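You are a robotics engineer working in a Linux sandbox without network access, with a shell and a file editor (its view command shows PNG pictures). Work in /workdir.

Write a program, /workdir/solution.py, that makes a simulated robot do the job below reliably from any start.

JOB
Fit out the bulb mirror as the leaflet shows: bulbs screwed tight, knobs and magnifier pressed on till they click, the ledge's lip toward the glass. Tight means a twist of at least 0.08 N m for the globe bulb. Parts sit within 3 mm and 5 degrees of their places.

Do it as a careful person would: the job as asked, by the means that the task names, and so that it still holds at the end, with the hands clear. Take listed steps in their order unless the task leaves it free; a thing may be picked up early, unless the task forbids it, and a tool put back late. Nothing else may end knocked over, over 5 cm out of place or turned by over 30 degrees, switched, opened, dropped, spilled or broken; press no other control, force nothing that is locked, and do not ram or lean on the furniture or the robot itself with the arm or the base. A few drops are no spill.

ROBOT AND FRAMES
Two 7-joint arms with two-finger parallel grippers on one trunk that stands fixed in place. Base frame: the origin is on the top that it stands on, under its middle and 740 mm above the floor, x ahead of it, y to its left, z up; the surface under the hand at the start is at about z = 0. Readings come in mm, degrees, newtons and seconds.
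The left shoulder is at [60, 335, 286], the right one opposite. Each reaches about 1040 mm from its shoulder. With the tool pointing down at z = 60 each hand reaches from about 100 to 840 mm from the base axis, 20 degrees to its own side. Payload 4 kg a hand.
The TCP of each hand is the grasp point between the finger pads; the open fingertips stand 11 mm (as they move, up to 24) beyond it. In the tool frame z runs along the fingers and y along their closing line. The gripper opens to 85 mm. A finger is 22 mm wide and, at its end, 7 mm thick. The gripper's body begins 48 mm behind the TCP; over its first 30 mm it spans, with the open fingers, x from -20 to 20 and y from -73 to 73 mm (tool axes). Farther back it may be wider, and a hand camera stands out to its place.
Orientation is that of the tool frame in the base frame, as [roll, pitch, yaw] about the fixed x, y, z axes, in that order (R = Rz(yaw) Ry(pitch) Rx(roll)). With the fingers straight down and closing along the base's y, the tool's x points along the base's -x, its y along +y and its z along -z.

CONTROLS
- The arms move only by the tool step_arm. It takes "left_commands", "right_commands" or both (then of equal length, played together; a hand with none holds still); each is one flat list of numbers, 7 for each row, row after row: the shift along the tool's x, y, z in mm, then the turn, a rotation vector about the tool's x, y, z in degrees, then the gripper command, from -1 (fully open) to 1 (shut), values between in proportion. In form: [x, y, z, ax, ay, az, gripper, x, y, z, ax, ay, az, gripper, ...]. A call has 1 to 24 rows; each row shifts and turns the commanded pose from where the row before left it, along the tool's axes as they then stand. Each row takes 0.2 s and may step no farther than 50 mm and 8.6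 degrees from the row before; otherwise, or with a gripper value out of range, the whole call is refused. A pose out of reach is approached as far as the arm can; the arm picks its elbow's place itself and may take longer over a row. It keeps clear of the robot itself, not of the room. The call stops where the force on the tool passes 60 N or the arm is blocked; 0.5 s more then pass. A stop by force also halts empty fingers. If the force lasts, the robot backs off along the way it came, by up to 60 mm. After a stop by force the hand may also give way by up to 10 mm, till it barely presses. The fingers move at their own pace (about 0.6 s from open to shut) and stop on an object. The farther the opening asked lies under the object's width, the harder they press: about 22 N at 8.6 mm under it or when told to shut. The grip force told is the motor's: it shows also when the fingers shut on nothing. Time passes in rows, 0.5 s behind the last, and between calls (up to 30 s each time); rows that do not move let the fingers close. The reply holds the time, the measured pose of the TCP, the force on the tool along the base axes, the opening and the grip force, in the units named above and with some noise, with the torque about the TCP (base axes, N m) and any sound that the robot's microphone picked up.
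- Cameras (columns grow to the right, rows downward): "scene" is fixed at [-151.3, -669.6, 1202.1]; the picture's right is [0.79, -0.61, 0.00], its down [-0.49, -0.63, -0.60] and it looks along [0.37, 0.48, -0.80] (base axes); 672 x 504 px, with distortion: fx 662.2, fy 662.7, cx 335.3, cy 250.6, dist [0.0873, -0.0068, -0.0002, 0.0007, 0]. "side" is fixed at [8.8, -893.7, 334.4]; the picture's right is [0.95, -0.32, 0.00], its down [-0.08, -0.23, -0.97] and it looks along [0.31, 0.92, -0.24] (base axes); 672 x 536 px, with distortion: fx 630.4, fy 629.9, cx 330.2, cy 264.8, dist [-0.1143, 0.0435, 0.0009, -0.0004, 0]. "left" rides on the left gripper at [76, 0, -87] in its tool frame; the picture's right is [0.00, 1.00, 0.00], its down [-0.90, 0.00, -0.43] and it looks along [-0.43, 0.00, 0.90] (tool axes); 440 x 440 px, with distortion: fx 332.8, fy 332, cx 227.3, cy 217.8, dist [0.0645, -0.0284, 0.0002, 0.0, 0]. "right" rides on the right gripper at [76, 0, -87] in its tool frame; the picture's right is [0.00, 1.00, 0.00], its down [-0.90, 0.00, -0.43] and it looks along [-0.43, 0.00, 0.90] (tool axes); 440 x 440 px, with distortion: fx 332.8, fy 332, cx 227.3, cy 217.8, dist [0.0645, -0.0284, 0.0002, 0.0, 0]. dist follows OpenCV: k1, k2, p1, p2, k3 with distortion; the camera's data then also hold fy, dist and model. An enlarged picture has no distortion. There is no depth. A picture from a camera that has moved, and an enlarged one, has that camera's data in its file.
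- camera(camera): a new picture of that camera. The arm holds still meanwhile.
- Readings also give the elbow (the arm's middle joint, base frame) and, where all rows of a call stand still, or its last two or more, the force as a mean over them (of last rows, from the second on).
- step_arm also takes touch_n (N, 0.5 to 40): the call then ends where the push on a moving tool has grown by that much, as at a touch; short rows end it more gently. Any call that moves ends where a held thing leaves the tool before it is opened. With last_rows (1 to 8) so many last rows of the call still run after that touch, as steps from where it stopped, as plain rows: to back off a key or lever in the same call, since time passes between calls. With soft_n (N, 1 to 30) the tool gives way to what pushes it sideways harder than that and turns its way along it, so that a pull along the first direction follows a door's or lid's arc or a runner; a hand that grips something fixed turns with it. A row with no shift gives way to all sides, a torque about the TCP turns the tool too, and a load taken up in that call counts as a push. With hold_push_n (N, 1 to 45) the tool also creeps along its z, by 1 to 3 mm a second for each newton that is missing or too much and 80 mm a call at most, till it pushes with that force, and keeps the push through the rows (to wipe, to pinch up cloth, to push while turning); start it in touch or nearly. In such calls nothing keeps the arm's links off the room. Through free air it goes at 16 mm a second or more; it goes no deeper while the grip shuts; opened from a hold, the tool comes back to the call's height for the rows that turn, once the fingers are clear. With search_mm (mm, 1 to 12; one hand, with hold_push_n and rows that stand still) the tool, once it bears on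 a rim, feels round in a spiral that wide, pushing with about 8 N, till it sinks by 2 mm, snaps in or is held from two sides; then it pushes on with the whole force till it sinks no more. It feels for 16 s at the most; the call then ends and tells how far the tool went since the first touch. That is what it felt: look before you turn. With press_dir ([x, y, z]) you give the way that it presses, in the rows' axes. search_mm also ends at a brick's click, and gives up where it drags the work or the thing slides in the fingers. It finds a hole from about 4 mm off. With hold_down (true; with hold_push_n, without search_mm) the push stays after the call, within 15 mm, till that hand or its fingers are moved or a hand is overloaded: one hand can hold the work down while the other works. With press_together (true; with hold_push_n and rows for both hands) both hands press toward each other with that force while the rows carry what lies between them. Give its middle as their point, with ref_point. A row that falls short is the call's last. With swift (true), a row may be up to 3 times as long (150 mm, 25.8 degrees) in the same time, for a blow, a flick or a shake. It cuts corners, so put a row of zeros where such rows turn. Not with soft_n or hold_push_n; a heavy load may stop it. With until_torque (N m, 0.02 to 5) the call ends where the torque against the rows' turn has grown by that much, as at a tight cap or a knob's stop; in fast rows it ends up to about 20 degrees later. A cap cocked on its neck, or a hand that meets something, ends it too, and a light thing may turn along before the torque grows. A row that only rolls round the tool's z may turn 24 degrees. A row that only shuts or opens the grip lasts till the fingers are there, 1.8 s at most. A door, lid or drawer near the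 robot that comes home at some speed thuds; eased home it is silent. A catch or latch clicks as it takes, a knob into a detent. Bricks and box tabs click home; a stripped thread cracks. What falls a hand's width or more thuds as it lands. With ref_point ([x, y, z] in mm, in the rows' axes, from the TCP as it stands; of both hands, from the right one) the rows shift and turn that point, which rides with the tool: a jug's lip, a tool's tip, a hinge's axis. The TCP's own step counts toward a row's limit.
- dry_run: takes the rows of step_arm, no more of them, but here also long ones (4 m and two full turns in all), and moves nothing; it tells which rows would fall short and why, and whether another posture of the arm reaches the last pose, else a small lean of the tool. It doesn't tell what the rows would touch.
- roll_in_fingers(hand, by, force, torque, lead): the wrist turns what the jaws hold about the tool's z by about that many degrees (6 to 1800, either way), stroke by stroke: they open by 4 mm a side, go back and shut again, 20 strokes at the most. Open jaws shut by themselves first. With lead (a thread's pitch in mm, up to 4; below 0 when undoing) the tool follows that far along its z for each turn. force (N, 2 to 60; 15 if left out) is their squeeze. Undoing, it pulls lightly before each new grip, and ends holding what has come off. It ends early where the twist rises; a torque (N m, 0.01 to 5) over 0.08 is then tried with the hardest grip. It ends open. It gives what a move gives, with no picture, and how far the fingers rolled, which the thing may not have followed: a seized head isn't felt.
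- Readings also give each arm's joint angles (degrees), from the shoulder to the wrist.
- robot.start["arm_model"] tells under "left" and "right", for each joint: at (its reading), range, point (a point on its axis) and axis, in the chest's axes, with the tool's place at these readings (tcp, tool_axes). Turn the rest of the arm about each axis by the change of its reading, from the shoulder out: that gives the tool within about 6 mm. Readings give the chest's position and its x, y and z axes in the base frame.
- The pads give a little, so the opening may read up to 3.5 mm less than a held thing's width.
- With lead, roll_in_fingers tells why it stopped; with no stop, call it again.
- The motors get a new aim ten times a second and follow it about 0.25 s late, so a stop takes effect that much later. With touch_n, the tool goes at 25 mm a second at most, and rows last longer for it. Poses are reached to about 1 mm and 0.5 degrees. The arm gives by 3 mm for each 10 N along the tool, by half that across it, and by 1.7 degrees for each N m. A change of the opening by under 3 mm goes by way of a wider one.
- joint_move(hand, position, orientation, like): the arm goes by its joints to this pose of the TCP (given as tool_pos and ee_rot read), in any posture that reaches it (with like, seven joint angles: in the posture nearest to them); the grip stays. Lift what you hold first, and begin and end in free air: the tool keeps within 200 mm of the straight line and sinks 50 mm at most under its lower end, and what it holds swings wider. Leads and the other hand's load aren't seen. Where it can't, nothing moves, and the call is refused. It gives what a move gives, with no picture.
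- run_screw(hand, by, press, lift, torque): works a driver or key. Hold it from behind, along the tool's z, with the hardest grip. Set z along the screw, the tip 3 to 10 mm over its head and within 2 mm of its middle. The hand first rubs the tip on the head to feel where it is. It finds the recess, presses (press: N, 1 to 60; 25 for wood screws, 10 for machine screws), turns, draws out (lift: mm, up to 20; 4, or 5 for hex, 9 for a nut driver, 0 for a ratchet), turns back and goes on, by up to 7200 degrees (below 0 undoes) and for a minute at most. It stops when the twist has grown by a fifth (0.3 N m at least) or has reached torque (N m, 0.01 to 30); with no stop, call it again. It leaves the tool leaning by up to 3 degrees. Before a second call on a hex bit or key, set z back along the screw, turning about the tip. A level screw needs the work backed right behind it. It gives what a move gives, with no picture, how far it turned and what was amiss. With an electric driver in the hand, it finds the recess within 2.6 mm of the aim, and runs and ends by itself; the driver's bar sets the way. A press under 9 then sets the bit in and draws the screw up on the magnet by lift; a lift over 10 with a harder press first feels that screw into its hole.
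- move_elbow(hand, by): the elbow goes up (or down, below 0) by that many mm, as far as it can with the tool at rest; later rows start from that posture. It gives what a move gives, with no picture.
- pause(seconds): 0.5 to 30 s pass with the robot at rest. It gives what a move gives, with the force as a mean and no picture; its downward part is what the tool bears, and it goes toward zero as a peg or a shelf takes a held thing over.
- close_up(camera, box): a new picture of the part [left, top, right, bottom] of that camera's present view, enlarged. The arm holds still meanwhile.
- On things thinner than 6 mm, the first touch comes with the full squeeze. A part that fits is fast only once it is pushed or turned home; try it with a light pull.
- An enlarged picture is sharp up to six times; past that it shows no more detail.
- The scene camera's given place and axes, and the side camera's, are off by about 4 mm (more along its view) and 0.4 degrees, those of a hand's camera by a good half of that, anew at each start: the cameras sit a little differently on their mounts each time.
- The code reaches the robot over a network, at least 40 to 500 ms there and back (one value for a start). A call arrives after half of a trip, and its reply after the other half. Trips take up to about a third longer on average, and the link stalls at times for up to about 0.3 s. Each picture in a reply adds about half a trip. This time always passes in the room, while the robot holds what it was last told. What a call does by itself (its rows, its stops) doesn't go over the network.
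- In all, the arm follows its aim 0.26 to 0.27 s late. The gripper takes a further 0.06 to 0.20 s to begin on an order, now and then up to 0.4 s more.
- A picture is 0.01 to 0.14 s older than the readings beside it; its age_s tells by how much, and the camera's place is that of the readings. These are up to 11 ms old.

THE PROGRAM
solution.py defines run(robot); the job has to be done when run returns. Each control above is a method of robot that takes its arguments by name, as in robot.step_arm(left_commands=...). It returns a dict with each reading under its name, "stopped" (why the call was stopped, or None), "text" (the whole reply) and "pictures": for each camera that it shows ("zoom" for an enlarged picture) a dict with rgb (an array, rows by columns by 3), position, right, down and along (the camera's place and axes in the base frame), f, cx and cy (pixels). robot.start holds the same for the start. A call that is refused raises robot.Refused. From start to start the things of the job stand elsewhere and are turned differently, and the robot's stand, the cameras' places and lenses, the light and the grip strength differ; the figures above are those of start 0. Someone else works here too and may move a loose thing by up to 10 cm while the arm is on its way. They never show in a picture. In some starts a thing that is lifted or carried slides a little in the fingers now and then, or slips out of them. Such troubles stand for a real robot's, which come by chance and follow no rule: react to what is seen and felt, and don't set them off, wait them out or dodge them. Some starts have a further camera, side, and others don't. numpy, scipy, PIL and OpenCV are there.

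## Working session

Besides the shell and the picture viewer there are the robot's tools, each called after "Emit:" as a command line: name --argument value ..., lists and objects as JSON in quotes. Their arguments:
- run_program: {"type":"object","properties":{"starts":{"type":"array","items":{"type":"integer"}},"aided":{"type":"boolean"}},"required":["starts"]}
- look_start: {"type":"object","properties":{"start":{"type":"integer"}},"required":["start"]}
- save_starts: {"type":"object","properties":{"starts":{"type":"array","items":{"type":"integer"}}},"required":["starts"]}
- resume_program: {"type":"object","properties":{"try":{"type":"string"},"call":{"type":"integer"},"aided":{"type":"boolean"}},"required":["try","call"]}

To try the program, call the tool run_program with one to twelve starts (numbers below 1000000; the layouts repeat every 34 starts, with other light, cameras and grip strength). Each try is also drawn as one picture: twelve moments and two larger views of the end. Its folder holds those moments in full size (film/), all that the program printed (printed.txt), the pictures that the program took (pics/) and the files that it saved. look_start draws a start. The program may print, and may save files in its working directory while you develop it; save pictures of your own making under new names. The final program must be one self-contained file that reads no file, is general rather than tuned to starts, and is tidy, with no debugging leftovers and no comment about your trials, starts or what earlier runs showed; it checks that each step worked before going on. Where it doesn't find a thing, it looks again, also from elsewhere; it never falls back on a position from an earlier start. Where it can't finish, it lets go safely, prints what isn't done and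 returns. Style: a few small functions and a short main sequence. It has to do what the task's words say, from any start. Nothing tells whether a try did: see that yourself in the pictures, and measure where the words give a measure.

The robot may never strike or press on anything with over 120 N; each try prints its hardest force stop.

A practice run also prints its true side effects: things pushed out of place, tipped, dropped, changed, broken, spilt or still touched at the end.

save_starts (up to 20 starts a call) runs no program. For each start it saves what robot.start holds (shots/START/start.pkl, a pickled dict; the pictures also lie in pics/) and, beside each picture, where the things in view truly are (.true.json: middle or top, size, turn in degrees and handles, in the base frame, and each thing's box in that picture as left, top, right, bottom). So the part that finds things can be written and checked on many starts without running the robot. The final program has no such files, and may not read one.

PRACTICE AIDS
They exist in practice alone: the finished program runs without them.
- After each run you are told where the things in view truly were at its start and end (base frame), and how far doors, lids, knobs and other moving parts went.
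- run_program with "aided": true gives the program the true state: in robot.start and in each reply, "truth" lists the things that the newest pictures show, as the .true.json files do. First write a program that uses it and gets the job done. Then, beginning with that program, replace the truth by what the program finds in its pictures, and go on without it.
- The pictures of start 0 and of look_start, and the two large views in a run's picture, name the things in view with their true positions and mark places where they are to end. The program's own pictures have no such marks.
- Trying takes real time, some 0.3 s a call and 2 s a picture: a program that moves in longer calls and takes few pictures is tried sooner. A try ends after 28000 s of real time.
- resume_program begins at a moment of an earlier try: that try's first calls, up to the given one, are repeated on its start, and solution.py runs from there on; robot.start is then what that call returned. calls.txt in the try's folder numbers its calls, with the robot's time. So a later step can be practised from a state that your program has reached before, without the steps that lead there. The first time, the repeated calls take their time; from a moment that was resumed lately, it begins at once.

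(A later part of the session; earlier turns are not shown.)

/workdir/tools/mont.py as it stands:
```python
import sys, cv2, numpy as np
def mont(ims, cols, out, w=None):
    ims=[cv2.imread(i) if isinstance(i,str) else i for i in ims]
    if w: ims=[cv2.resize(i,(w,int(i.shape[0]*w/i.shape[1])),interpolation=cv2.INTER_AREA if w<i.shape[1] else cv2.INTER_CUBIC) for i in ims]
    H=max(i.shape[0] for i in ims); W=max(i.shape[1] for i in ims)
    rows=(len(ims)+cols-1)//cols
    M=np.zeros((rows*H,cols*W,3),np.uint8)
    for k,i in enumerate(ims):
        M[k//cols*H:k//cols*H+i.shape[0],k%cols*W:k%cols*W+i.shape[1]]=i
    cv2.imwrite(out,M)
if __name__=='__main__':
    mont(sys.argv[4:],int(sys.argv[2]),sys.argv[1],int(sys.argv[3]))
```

View /workdir/v/a.png

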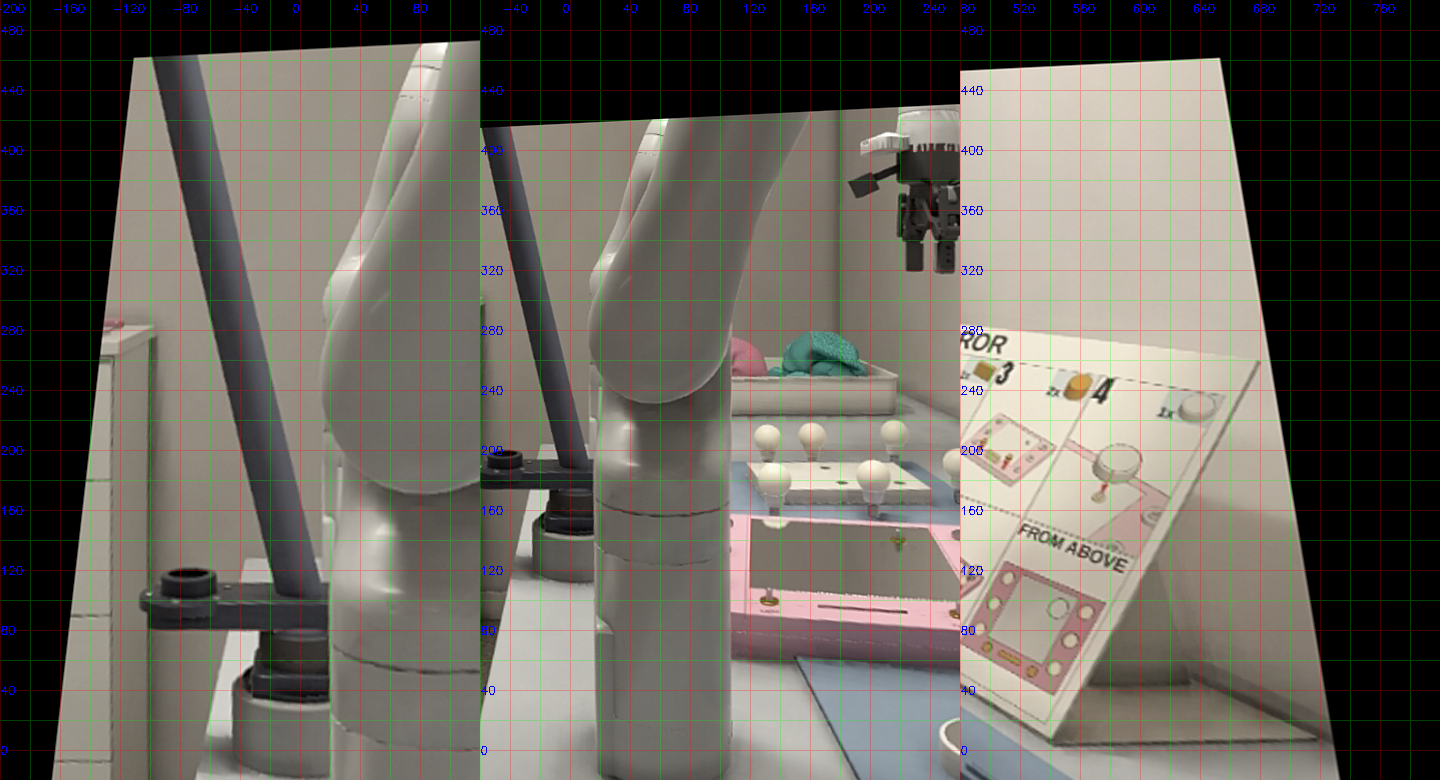

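```bash
cd /workdir && ls -la . src dev tools
```

```text
.:
total 52
drwxr-xr-x 10 agent agent 4096 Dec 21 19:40 .
drwxr-xr-x 22 root  root  4096 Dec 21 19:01 ..
drwxr-xr-x  2 agent agent 4096 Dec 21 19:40 dev
drwxr-xr-x  2 agent agent 4096 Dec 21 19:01 pics
drwxr-xr-x 20 agent agent 4096 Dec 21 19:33 runs
drwxr-xr-x 36 agent agent 4096 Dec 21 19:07 shots
-rw-r--r--  1 agent agent 6512 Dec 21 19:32 solution.py
drwxr-xr-x  2 agent agent 4096 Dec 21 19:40 src
drwxr-xr-x  3 agent agent 4096 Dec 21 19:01 start0
drwxr-xr-x  2 agent agent 4096 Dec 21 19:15 tools
drwxr-xr-x  2 agent agent 4096 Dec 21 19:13 v

dev:
total 48
drwxr-xr-x  2 agent agent 4096 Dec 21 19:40 .
drwxr-xr-x 10 agent agent 4096 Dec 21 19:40 ..
-rw-r--r--  1 agent agent 4326 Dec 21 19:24 base.py
-rw-r--r--  1 agent agent  713 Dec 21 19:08 e1.py
-rw-r--r--  1 agent agent  862 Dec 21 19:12 e2.py
-rw-r--r--  1 agent agent 1083 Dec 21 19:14 e3.py
-rw-r--r--  1 agent agent 1582 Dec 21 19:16 e4.py
-rw-r--r--  1 agent agent 2669 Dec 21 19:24 e5.py
-rw-r--r--  1 agent agent  775 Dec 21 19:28 e6.py
-rw-r--r--  1 agent agent 2186 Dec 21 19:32 e7.py
-rw-r--r--  1 agent agent 1986 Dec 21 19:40 off.py

src:
total 28
drwxr-xr-x  2 agent agent 4096 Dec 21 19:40 .
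drwxr-xr-x 10 agent agent 4096 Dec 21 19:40 ..
-rw-r--r--  1 agent agent 1750 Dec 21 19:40 10_geometry.py
-rw-r--r--  1 agent agent 2667 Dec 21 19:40 20_shapes.py
-rw-r--r--  1 agent agent  769 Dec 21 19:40 25_hand.py
-rw-r--r--  1 agent agent 6720 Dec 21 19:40 30_vision.py

tools:
total 20
drwxr-xr-x  2 agent agent 4096 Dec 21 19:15 .
drwxr-xr-x 10 agent agent 4096 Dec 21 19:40 ..
-rw-r--r--  1 agent agent 1571 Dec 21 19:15 grid.py
-rw-r--r--  1 agent agent  902 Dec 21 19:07 lay.py
-rw-r--r--  1 agent agent  634 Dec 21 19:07 mont.py
```

```bash
cd /workdir && for f in src/*.py; do echo "#### $f"; cat $f; done
```

```text
#### src/10_geometry.py
"""Fits out the bulb mirror in the leaflet's order: ledge, knobs, magnifier, left bulbs, right bulbs.

Lengths are in mm and angles in degrees. A pose is a 4 x 4 matrix in the robot's base frame.
"""
from itertools import product

import cv2
import numpy as np
from scipy.optimize import least_squares
from scipy.spatial import ConvexHull
from scipy.spatial.transform import Rotation

X, Y, Z = np.eye(3)


class Trouble(Exception):
    """A step did not work out."""


# ---------------------------------------------------------------- poses

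def pose(position=(0, 0, 0), axes=np.eye(3)):
    matrix = np.eye(4)
    matrix[:3, :3], matrix[:3, 3] = axes, position
    return matrix


def shift(x=0, y=0, z=0):
    return pose((x, y, z))


def turn(x=0, y=0, z=0):
    return pose(axes=Rotation.from_rotvec((x, y, z), degrees=True).as_matrix())


def nudge(six):
    """The pose for a shift and a rotation vector."""
    return shift(*six[:3]) @ turn(*six[3:])


def difference(start, end):
    """The shift and the rotation vector, in the axes of start, that lead to end."""
    step = inv(start) @ end
    return np.r_[step[:3, 3], Rotation.from_matrix(step[:3, :3]).as_rotvec(degrees=True)]


def inv(matrix):
    return np.linalg.inv(matrix)


def apply(matrix, points):
    return np.asarray(points) @ matrix[:3, :3].T + matrix[:3, 3]


def norm(vectors):
    return np.linalg.norm(vectors, axis=-1)


def unit(vectors):
    return vectors / np.maximum(norm(vectors), 1e-9)[..., None]


def angle(a, b):
    return np.degrees(np.arccos(np.clip(np.dot(unit(a), unit(b)), -1, 1)))


def tipped(start, end):
    """The shortest turn that takes one direction to another."""
    return turn(*unit(np.cross(start, end) + 1e-9 * X) * angle(start, end))
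#### src/20_shapes.py


# ---------------------------------------------------------------- shapes

def box(xs, ys, zs):
    return np.array(list(product(xs, ys, zs)), float)


def lathe(*profile, at=(0, 0), sides=36):
    """The corners of a body of revolution about z, from pairs of radius and height."""
    around = np.linspace(0, 2 * np.pi, sides, endpoint=False)
    return np.array([(at[0] + r * np.cos(a), at[1] + r * np.sin(a), z) for r, z in profile for a in around])


def directions(count):
    """Unit vectors spread evenly over the sphere."""
    z = np.linspace(-1, 1, 2 * count + 1)[1::2]
    around = np.arange(count) * np.pi * (3 - 5 ** 0.5)
    return np.c_[np.sqrt(1 - z * z) * np.cos(around), np.sqrt(1 - z * z) * np.sin(around), z]


class Shape:
    """A body made of convex pieces, with what a camera sees of it."""

    def __init__(self, name, pieces, tint="any", marks=None):
        self.name, self.pieces, self.tint, self.marks = name, pieces, tint, marks
        self.corners = np.vstack(pieces)
        self.radius = norm(self.corners).max()
        self.faces = [np.unique(ConvexHull(piece).equations.round(4), axis=0) for piece in pieces]

    def distance(self, points):
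        """How far the nearest of the points, given in the shape's axes, is outside it."""
        return min((points @ faces[:, :3].T + faces[:, 3]).max(axis=1).min() for faces in self.faces)


# The frame's origin lies on its top face, with y toward the top of the mirror.
SLOT = (0, -110)
KNOB_PINS = [(-75, -110), (75, -110)]
MAGNIFIER_PIN = (55, 65)
SOCKETS = [(x, y) for x in (-125, 125) for y in (-75, 5, 85)]
FRAME_TOP, SEAT, PIN_TOP, SOCKET_TOP = 40, 2, 12, 4

FRAME = Shape("frame", [box((-160, 160), (-135, 125), (-34, 0))]
              + [lathe((8, 0), (3, PIN_TOP), at=pin, sides=8) for pin in KNOB_PINS + [MAGNIFIER_PIN]]
              + [lathe((15, 0), (15, SOCKET_TOP), at=socket, sides=8) for socket in SOCKETS],
              marks=[lathe((15, SOCKET_TOP), at=socket) for socket in SOCKETS]
              + [lathe((8, SEAT), at=pin) for pin in KNOB_PINS + [MAGNIFIER_PIN]]
              + [box((-36, 36), (-112.8, -107.2), [0]), box((-92.5, 92.5), (-82.5, 109.5), [0])])
KNOB = Shape("knob", [lathe((14, -10), (14, 9), (13, 10))], "gold")
MAGNIFIER = Shape("magnifier", [lathe((27, -9), (27, 8), (26, 9))])
BULB = Shape("bulb", [directions(400) * 19.9, lathe((12.7, -15.5), (10.7, -31.5)),
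                      lathe((6.8, -31.5), (6.8, -48.5), (3.5, -52))])
# The ledge's origin lies in the middle of its plate, with y toward the lip's side and z up.
LEDGE = Shape("ledge", [box((-34, 34), (-2.5, 2.5), (-23, 23)), box((-35, 35), (-2.5, 11.5), (19, 23))], "gold")
#### src/25_hand.py


def fingertip(width):
    """How far the fingertips stand beyond the TCP at that opening."""
    return 10.9 + 55 * (np.sqrt(1 - (width / 114.3 - 0.089) ** 2) - 0.756)


def finger_pieces(width, grown=0):
    """The convex pieces of both fingers in the tool's axes."""
    tip, inner, g = fingertip(width), width / 2, grown
    pad = box((-11 - g, 11 + g), (inner - g, inner + 7.5 + g), (tip - 38, tip + g))
    back = box((-11 - g, 11 + g), (inner + 7, inner + 14 + g), (tip - 45, tip - 6 + g))
    link = np.vstack([box((-18 - g, 18 + g), (inner + 2 - g, inner + 33 + g), [tip - 38 + g]),
                      box((-20 - g, 20 + g), (5, 64 + width / 8 + g), [-58 - width / 5])])
    return [piece * [1, side, 1] for piece in (pad, back, link) for side in (-1, 1)]
#### src/30_vision.py


# ---------------------------------------------------------------- seeing

def tint_of(rgb, tint):
    """The channels in which things of that tint stand out."""
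    r, g, b = np.moveaxis(rgb, -1, 0)
    if tint == "gold":
        return 100 * ((np.minimum(r, g) - b) / (g + 20))[..., None]
    if tint == "pink":
        return 300 * (((r + b) / 2 - g) / (g + 20))[..., None]
    return rgb


class View:
    """An enlarged picture of a hand's camera, with the parts masked that the own fingers hide."""

    def __init__(self, picture, arm):
        self.rgb = picture["rgb"].astype(np.float32)
        self.f, self.centre = picture["f"], np.array([picture["cx"], picture["cy"]])
        self.given = pose(picture["position"], np.c_[picture["right"], picture["down"], picture["along"]])
        self.arm, self.tool = arm, arm.pose
        self.free = np.ones(self.rgb.shape[:2], np.uint8)
        for piece in finger_pieces(arm.width, grown=2):
            self.hide(apply(self.tool, piece))

    @property
    def camera(self):
        return self.given @ nudge(self.arm.mount)

    def pixels(self, points, matrix=None):
        """Where points show in the picture, and their depth; matrix takes them to the camera's axes."""
        local = apply(inv(self.camera) if matrix is None else matrix, points)
        depth = np.maximum(local[..., 2], 1)
        return self.centre + self.f * local[..., :2] / depth[..., None], depth

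    def ray(self, pixel):
        return self.camera[:3, :3] @ np.r_[(pixel - self.centre) / self.f, 1]

    def hide(self, piece):
        corners = np.clip(self.pixels(piece)[0], -9000, 9000).astype(np.int32)
        cv2.fillConvexPoly(self.free, cv2.convexHull(corners), 0)

    def sample(self, image, pixels, outside=np.nan):
        flat = pixels.reshape(-1, 2).astype(np.float32)
        rows = np.resize(flat, (len(flat) // 1000 + 1, 1000, 2))
        values = cv2.remap(image.astype(np.float32), rows, None, cv2.INTER_LINEAR, borderValue=[outside] * 4)
        return values.reshape(rows.size // 2, -1)[:len(flat)].reshape(*pixels.shape[:-1], -1)

    def sees(self, pixels):
        return self.sample(self.free, pixels, 0)[..., 0] > 0.99


def outline(view, shape, matrix, spacing=2.0):
    """Points along the visible outline of a shape, with their pixels and outward normals there."""
    hulls = []
    for piece in shape.marks or shape.pieces:
        pixels, depth = view.pixels(piece, matrix)
        if depth.min() > 20:
            order = cv2.convexHull(pixels.astype(np.float32), returnPoints=False)[:, 0]
            sides = np.roll(pixels[order], -1, axis=0) - pixels[order]
            hulls.append((piece[order], pixels[order], unit(sides[:, ::-1] * [1, -1])))
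    found = [np.zeros((0, 7))]
    for corners, _, normals in hulls:
        ring = np.vstack([corners, corners[:1]])
        run = np.r_[0, np.cumsum(norm(np.diff(ring, axis=0)))]
        steps = np.arange(spacing / 2, run[-1], max(spacing, run[-1] / 120))
        points = np.c_[tuple(np.interp(steps, run, column) for column in ring.T)]
        pixels, depth = view.pixels(points, matrix)
        normals = normals[np.searchsorted(run, steps, "right") - 1]
        beside = pixels + normals * (view.f / depth)[:, None]
        keep = view.sees(pixels)
        for other, vertices, outward in hulls:
            if other is not corners and not shape.marks:
                keep &= ((beside[:, None] - vertices) * outward).sum(axis=2).max(axis=1) > 0
        found.append(np.c_[points, pixels, normals][keep])
    return np.split(np.vstack(found), [3, 5], axis=1)


def edges(view, shape, matrix, span):
    """For each point of the outline: the edge nearby, within span mm, and how clear it is (0 to 1)."""
    points, pixels, normals = outline(view, shape, matrix)
    scale = view.f / view.pixels(points, matrix)[1]
    offsets = np.maximum(span * scale, 2.5)[:, None] * np.linspace(-1, 1, 21)
    probes = pixels[:, None] + offsets[..., None] * normals[:, None]
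    image = cv2.GaussianBlur(tint_of(view.rgb, shape.tint), (0, 0), 0.8)

    def slope(way):
        return np.nan_to_num(view.sample(image, probes + way[:, None]) - view.sample(image, probes - way[:, None]))

    across, along = slope(normals), slope(normals[:, ::-1] * [1, -1])
    rise = np.maximum(-across[..., 0], 0) if shape.tint == "gold" else norm(across)
    rise = np.maximum(rise - norm(along), 0) * view.sees(probes)
    peaks = (rise[:, 1:-1] >= rise[:, :-2]) & (rise[:, 1:-1] > rise[:, 2:])
    merit = peaks * np.sqrt(rise[:, 1:-1]) * (1 - 0.6 * np.linspace(-0.9, 0.9, 19) ** 2)
    rows, best = np.arange(len(points)), merit.argmax(axis=1) + 1
    before, top, after = (rise[rows, best + step] for step in (-1, 0, 1))
    between = np.clip((after - before) / (2 * (2 * top - before - after) + 1e-6), -0.5, 0.5)
    found = offsets[rows, best] + between * offsets[:, 11]
    clear = peaks[rows, best - 1] * top ** 2 / (top ** 2 + 36)
    return points, pixels + found[:, None] * normals, normals, clear, found / scale


def adjust(views, shape, place, guess, sigma, spans):
    """Fits the numbers that place(numbers, view) turns into the shape's pose in that view's camera."""
    numbers = guess = np.array(guess, float)
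    for span in spans:
        seen = [(view, *edges(view, shape, place(numbers, view), span)) for view in views]

        def misfit(trial):
            errors = [(trial - guess) / sigma]
            for view, points, targets, normals, clear, _ in seen:
                pixels, depth = view.pixels(points, place(trial, view))
                gap = ((pixels - targets) * normals).sum(axis=1) * depth / view.f
                errors.append(clear * np.sign(gap) * np.sqrt(np.log1p((gap / (span / 4)) ** 2)))
            return np.concatenate(errors)

        numbers = least_squares(misfit, numbers, method="trf", max_nfev=6, x_scale="jac").x
    return numbers


def support(views, shape, where, slack=1.0):
    """For each view: how many points of the outline lie on an edge, and how many it shows."""
    seen = [edges(view, shape, inv(view.camera) @ where, 2 * slack) for view in views]
    return np.array([((clear * (abs(gap) < slack)).sum(), len(clear)) for *_, clear, gap in seen])


def fit(views, shape, guess, sigma=(20, 20, 20, 20, 20, 20), spans=(6, 4, 2.5, 1.5, 1)):
    """The pose near the guess that fits the pictures best, and the share of the outline that agrees."""
    cameras = {view: inv(view.camera) @ guess for view in views}
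    six = adjust(views, shape, lambda six, view: cameras[view] @ nudge(six), np.zeros(6), np.array(sigma), spans)
    agreeing, shown = support(views, shape, guess @ nudge(six)).sum(axis=0)
    return guess @ nudge(six), agreeing / (shown + 5)
```

```bash
cd /workdir && cat dev/off.py; echo ------; cat /tmp/t1.py; echo -----; cat dev/base.py; echo; cat tools/lay.py
```

```text
"""offline harness: loads src/ and run pictures"""
import sys,glob,json,os,time
sys.path.insert(0,'/workdir/tools')
from grid import load
from mont import mont
from lay import truth
_src=''.join(open(f).read() for f in sorted(glob.glob('/workdir/src/*.py')))
open('/tmp/sol_all.py','w').write(_src)
exec(compile(_src,'/tmp/sol_all.py','exec'))
np.set_printoptions(precision=2,suppress=True,linewidth=170)
_a=np.array([-0.4316,0,0.9021]); _CAM=pose((76,0,-87),np.c_[Y,np.cross(_a,Y),_a])
class FakeArm:
    def __init__(s,side): s.side=side; s.mount=np.zeros(6); s.width=85; s.pose=np.eye(4)
def mkview(f,arm,width=85,tool=None):
    p=load(f); g=pose(p['position'],np.c_[p['right'],p['down'],p['along']])
    arm.pose=g@inv(_CAM) if tool is None else tool; arm.width=width
    v=View(p,arm); v.file=f; return v
def run8(s):
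    d=f'/workdir/runs/008_start{s}'; meta=json.load(open(d+'/meta.json')); arms={k:FakeArm(k) for k in('left','right')}; V=[]
    for f,m in zip(sorted(glob.glob(d+'/pics/*zoom.png')),meta):
        v=mkview(f,arms[m['side']],85,pose(m['p'],np.array(m['R']))); v.tag=m['tag']; V.append(v)
    return V,arms
def draw(view,items,s=2,span=None):
    im=cv2.resize(view.rgb[...,::-1].astype(np.uint8),None,fx=s,fy=s,interpolation=cv2.INTER_CUBIC)
    cs,_=cv2.findContours(cv2.resize(view.free,None,fx=s,fy=s,interpolation=cv2.INTER_NEAREST),cv2.RETR_LIST,cv2.CHAIN_APPROX_SIMPLE); cv2.drawContours(im,cs,-1,(255,255,0),1)
    for shape,T in items:
        M=inv(view.camera)@T
        for u in outline(view,shape,M)[1]: cv2.circle(im,tuple(np.round((u+.5)*s-.5).astype(int)),1 if s>1 else 0,(0,200,0),-1)
        if span:
            _,t,_,c,_=edges(view,shape,M,span)
            for u in t[c>.5]: cv2.circle(im,tuple(np.round((u+.5)*s-.5).astype(int)),0,(0,0,255),-1)
    return im
def tr(s,name): return [t for t in truth(s%34) if t['name'].endswith(name)]
def true_frame(s):
    t=tr(s,'frame')[0]; return shift(*t['centre'][:2],40)@turn(z=t['yaw'])@shift(y=5)
------
exec(open('/workdir/dev/off.py').read())
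def calib(V,T,arms,shape=FRAME,spans=(5,3,2,1.2,1,.8)):
    ks=list(arms)
    n=adjust(V,shape,lambda n,v: inv(v.given@nudge(n[6+6*ks.index(v.arm.side):][:6]))@T@nudge(n[:6]),np.zeros(6+6*len(ks)),np.array([20]*6+([3]*3+[.4]*3)*len(ks)),spans)
    for i,k in enumerate(ks): arms[k].mount=n[6+6*i:][:6]
    return T@nudge(n[:6])
if __name__=='__main__':
  for s in (37,39,42,47,48,54,63):
    V,arms=run8(s); t=time.time()
    T0=true_frame(s); T=calib(V,T0,arms)
    print(s,round(time.time()-t,1),difference(T0,T),arms['left'].mount,arms['right'].mount)
    out=[]
    for v in V:
        n=support([v],FRAME,T)[0]
        if n[1]>300:
            T1,sc=fit([v],FRAME,T,(20,20,.001,.001,.001,20),(1,.8)); out.append(f"{v.arm.side[0]}{v.tag[0]} {difference(T,T1)[[0,1,5]]} {sc:.2f}")
    print('    ',' '.join(out))
    if s==39: mont([draw(V[i],[(FRAME,T)],2,1) for i in (4,12)],2,'/workdir/v/a.png')
-----
import numpy as np, cv2, pickle, json
from scipy.spatial.transform import Rotation as Rot
np.set_printoptions(precision=2, suppress=True, linewidth=160)
def down(yaw=0., lean=0.):
    """tool down; yaw about base z from the start attitude; lean>0 tips the fingers forward"""
    return Rot.from_euler('z',yaw,degrees=True).as_matrix()@Rot.from_euler('y',-lean,degrees=True).as_matrix()@np.diag([-1.,1,-1])
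class Arm:
    def __init__(s,robot,side,sh):
        s.r=robot; s.side=side; s.sh=sh; s.g=-1. if sh['last'][side+'_width']>80 else 1.; s.sync()
    def sync(s): s.cp=s.p; s.cR=s.R
    def __getitem__(s,k): return s.sh['last'][s.side+'_'+k]
    @property
    def p(s): return np.array(s['tool_pos'],float)
    @property
    def R(s): return Rot.from_euler('xyz',s['ee_rot'],degrees=True).as_matrix()
    def note(s,rep,tag=''):
        s.sh['last']=rep
        extra=[l for l in rep['text'].split('\n') if not l.startswith(('left_','right_','chest','time')) and 'joints allow' not in l]
        print(f"[{rep['time']:.1f}] {s.side} {tag} p={s['tool_pos']} r={s['ee_rot']} F={s['wrist_force']} T={s['wrist_torque']} w={s['width']} gf={s['finger_force']} {[e[:110] for e in extra] or ''}".replace(', ',','))
        return rep
    def rows(s,rows,tag='',**kw):
        rows=np.array(rows,float).reshape(-1,7); s.g=rows[-1,6]
        rep=s.note(s.r.step_arm(**{s.side+'_commands':[float(x) for x in rows.ravel()]},**kw),tag)
        for r in rows: s.cp=s.cp+s.cR@r[:3]; s.cR=s.cR@Rot.from_rotvec(r[3:6],degrees=True).as_matrix()
        if rep['stopped'] or 'hold_push_n' in kw or 'soft_n' in kw or np.linalg.norm(s.cp-s.p)>5: s.sync()
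        return rep
    def call(s,name,**kw):
        rep=s.note(getattr(s.r,name)(hand=s.side,**kw),name); s.sync(); return rep
    def plan(s,p,R=None,step=45,turn=8,g=None,p0=None,R0=None):
        p0=s.cp if p0 is None else p0; R0=s.cR if R0 is None else R0
        R=R0 if R is None else R; g=s.g if g is None else g
        d=np.array(p,float)-p0; rv=Rot.from_matrix(R0.T@R).as_rotvec(degrees=True)
        n=max(1,int(np.ceil(max(np.linalg.norm(d)/step,np.linalg.norm(rv)/turn))))
        out=[]
        for i in range(n):
            Ri=R0@Rot.from_rotvec(rv*i/n,degrees=True).as_matrix()
            out.append([*(Ri.T@d/n),*(rv/n),g])
        return out
    def go(s,p,R=None,step=45,turn=8,g=None,tag='go',**kw):
        rows=s.plan(p,R,step,turn,g)
        for i in range(0,len(rows),24):
            rep=s.rows(rows[i:i+24],tag,**kw)
            if rep['stopped']: break
        return rep
    def grip(s,g,n=1): return s.rows([[0,0,0,0,0,0,g]]*n,'grip')
    def width(s,w): return s.grip(1-2*w/85.)
def arms(robot):
    sh={'last':robot.start}
    return Arm(robot,'left',sh),Arm(robot,'right',sh)
def things(rep,name): return [t for t in rep.get('truth',[]) if name in t['name']]
CAMP=np.array([76.,0,-87]); 
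def camR():
    a=np.array([-0.4316,0,0.9021]); r=np.array([0,1.,0]); return np.array([r,np.cross(a,r),a]).T
def view_pose(target,dist,yaw,lean,off=0.):
    """tool pose so that target is at dist on the ray that is off degrees above the optical axis"""
    R=down(yaw,lean); C=R@camR()
    d=C@np.array([0,-np.sin(np.radians(off)),np.cos(np.radians(off))])
    return np.array(target)-d*dist-R@CAMP,R
def proj(pic,P):
    d=np.atleast_2d(P)-pic['position']; z=d@pic['along']
    return np.c_[pic['cx']+pic['f']*(d@pic['right'])/z,pic['cy']+pic['f']*(d@pic['down'])/z]
def zoom(robot,arm,P,half):
    C=arm.R@camR(); pos=arm.p+arm.R@CAMP; d=C.T@(np.array(P)-pos)
    u=227+333*d[0]/d[2]; v=218+333*d[1]/d[2]; h=333*half/d[2]
    return robot.close_up(camera=arm.side,box=[max(0,int(u-h)),max(0,int(v-h)),min(440,int(u+h)),min(440,int(v+h))])['pictures']['zoom']
def zoomfix(robot,cam,P,half):
    pic=robot.start['pictures'][cam]; u,v=proj(pic,P)[0]; h=pic['f']*half/((np.array(P)-pic['position'])@pic['along'])
    H,W=pic['rgb'].shape[:2]
    return robot.close_up(camera=cam,box=[max(0,int(u-h)),max(0,int(v-h)),min(W,int(u+h)),min(H,int(v+h))])['pictures']['zoom']

def tell(robot,name,near=None,cam='scene'):
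    r=robot.camera(camera=cam)
    for t in things(r,name):
        if near is None or np.linalg.norm(np.array(t['centre'][:2])-near[:2])<60: print('   TRUTH',t['name'],t['centre'],t.get('yaw'),t.get('tilt'),t.get('foot_top_z'))
Z=np.array([0,0,1.])

import json,pickle,glob,sys
def truth(s):
    T={}
    for f in glob.glob(f'/workdir/shots/{s}/pics/*.true.json'):
        for t in json.load(open(f))['things']:
            T[(t['name'],tuple(t.get('centre',t.get('top',[0]))))]=t
    return [t for k,t in sorted(T.items())]
if __name__=='__main__':
  for s in range(34):
    d=pickle.load(open(f'/workdir/shots/{s}/start.pkl','rb'))
    o=f"{s} {'S' if 'side' in d['pictures'] else '-'} "
    for t in truth(s):
        n=t['name'].split()[-1]
        if 'centre' not in t: o+=' '+n+'?'; continue
        c=[int(x) for x in t['centre']]
        if n in('bulb','knob','magnifier'): o+=f" {n[0]}{c}"+(f"T{t.get('tilt')}" if t.get('tilt') else '')
        elif n in ('frame','ledge','holder','leaflet','board'): o+=f" {n[:3]}{c}y{t.get('yaw',999):.0f}"+(f"T{t.get('tilt')}" if t.get('tilt') else '')
        else: o+=' '+n
    print(o.replace(', ',','))
```

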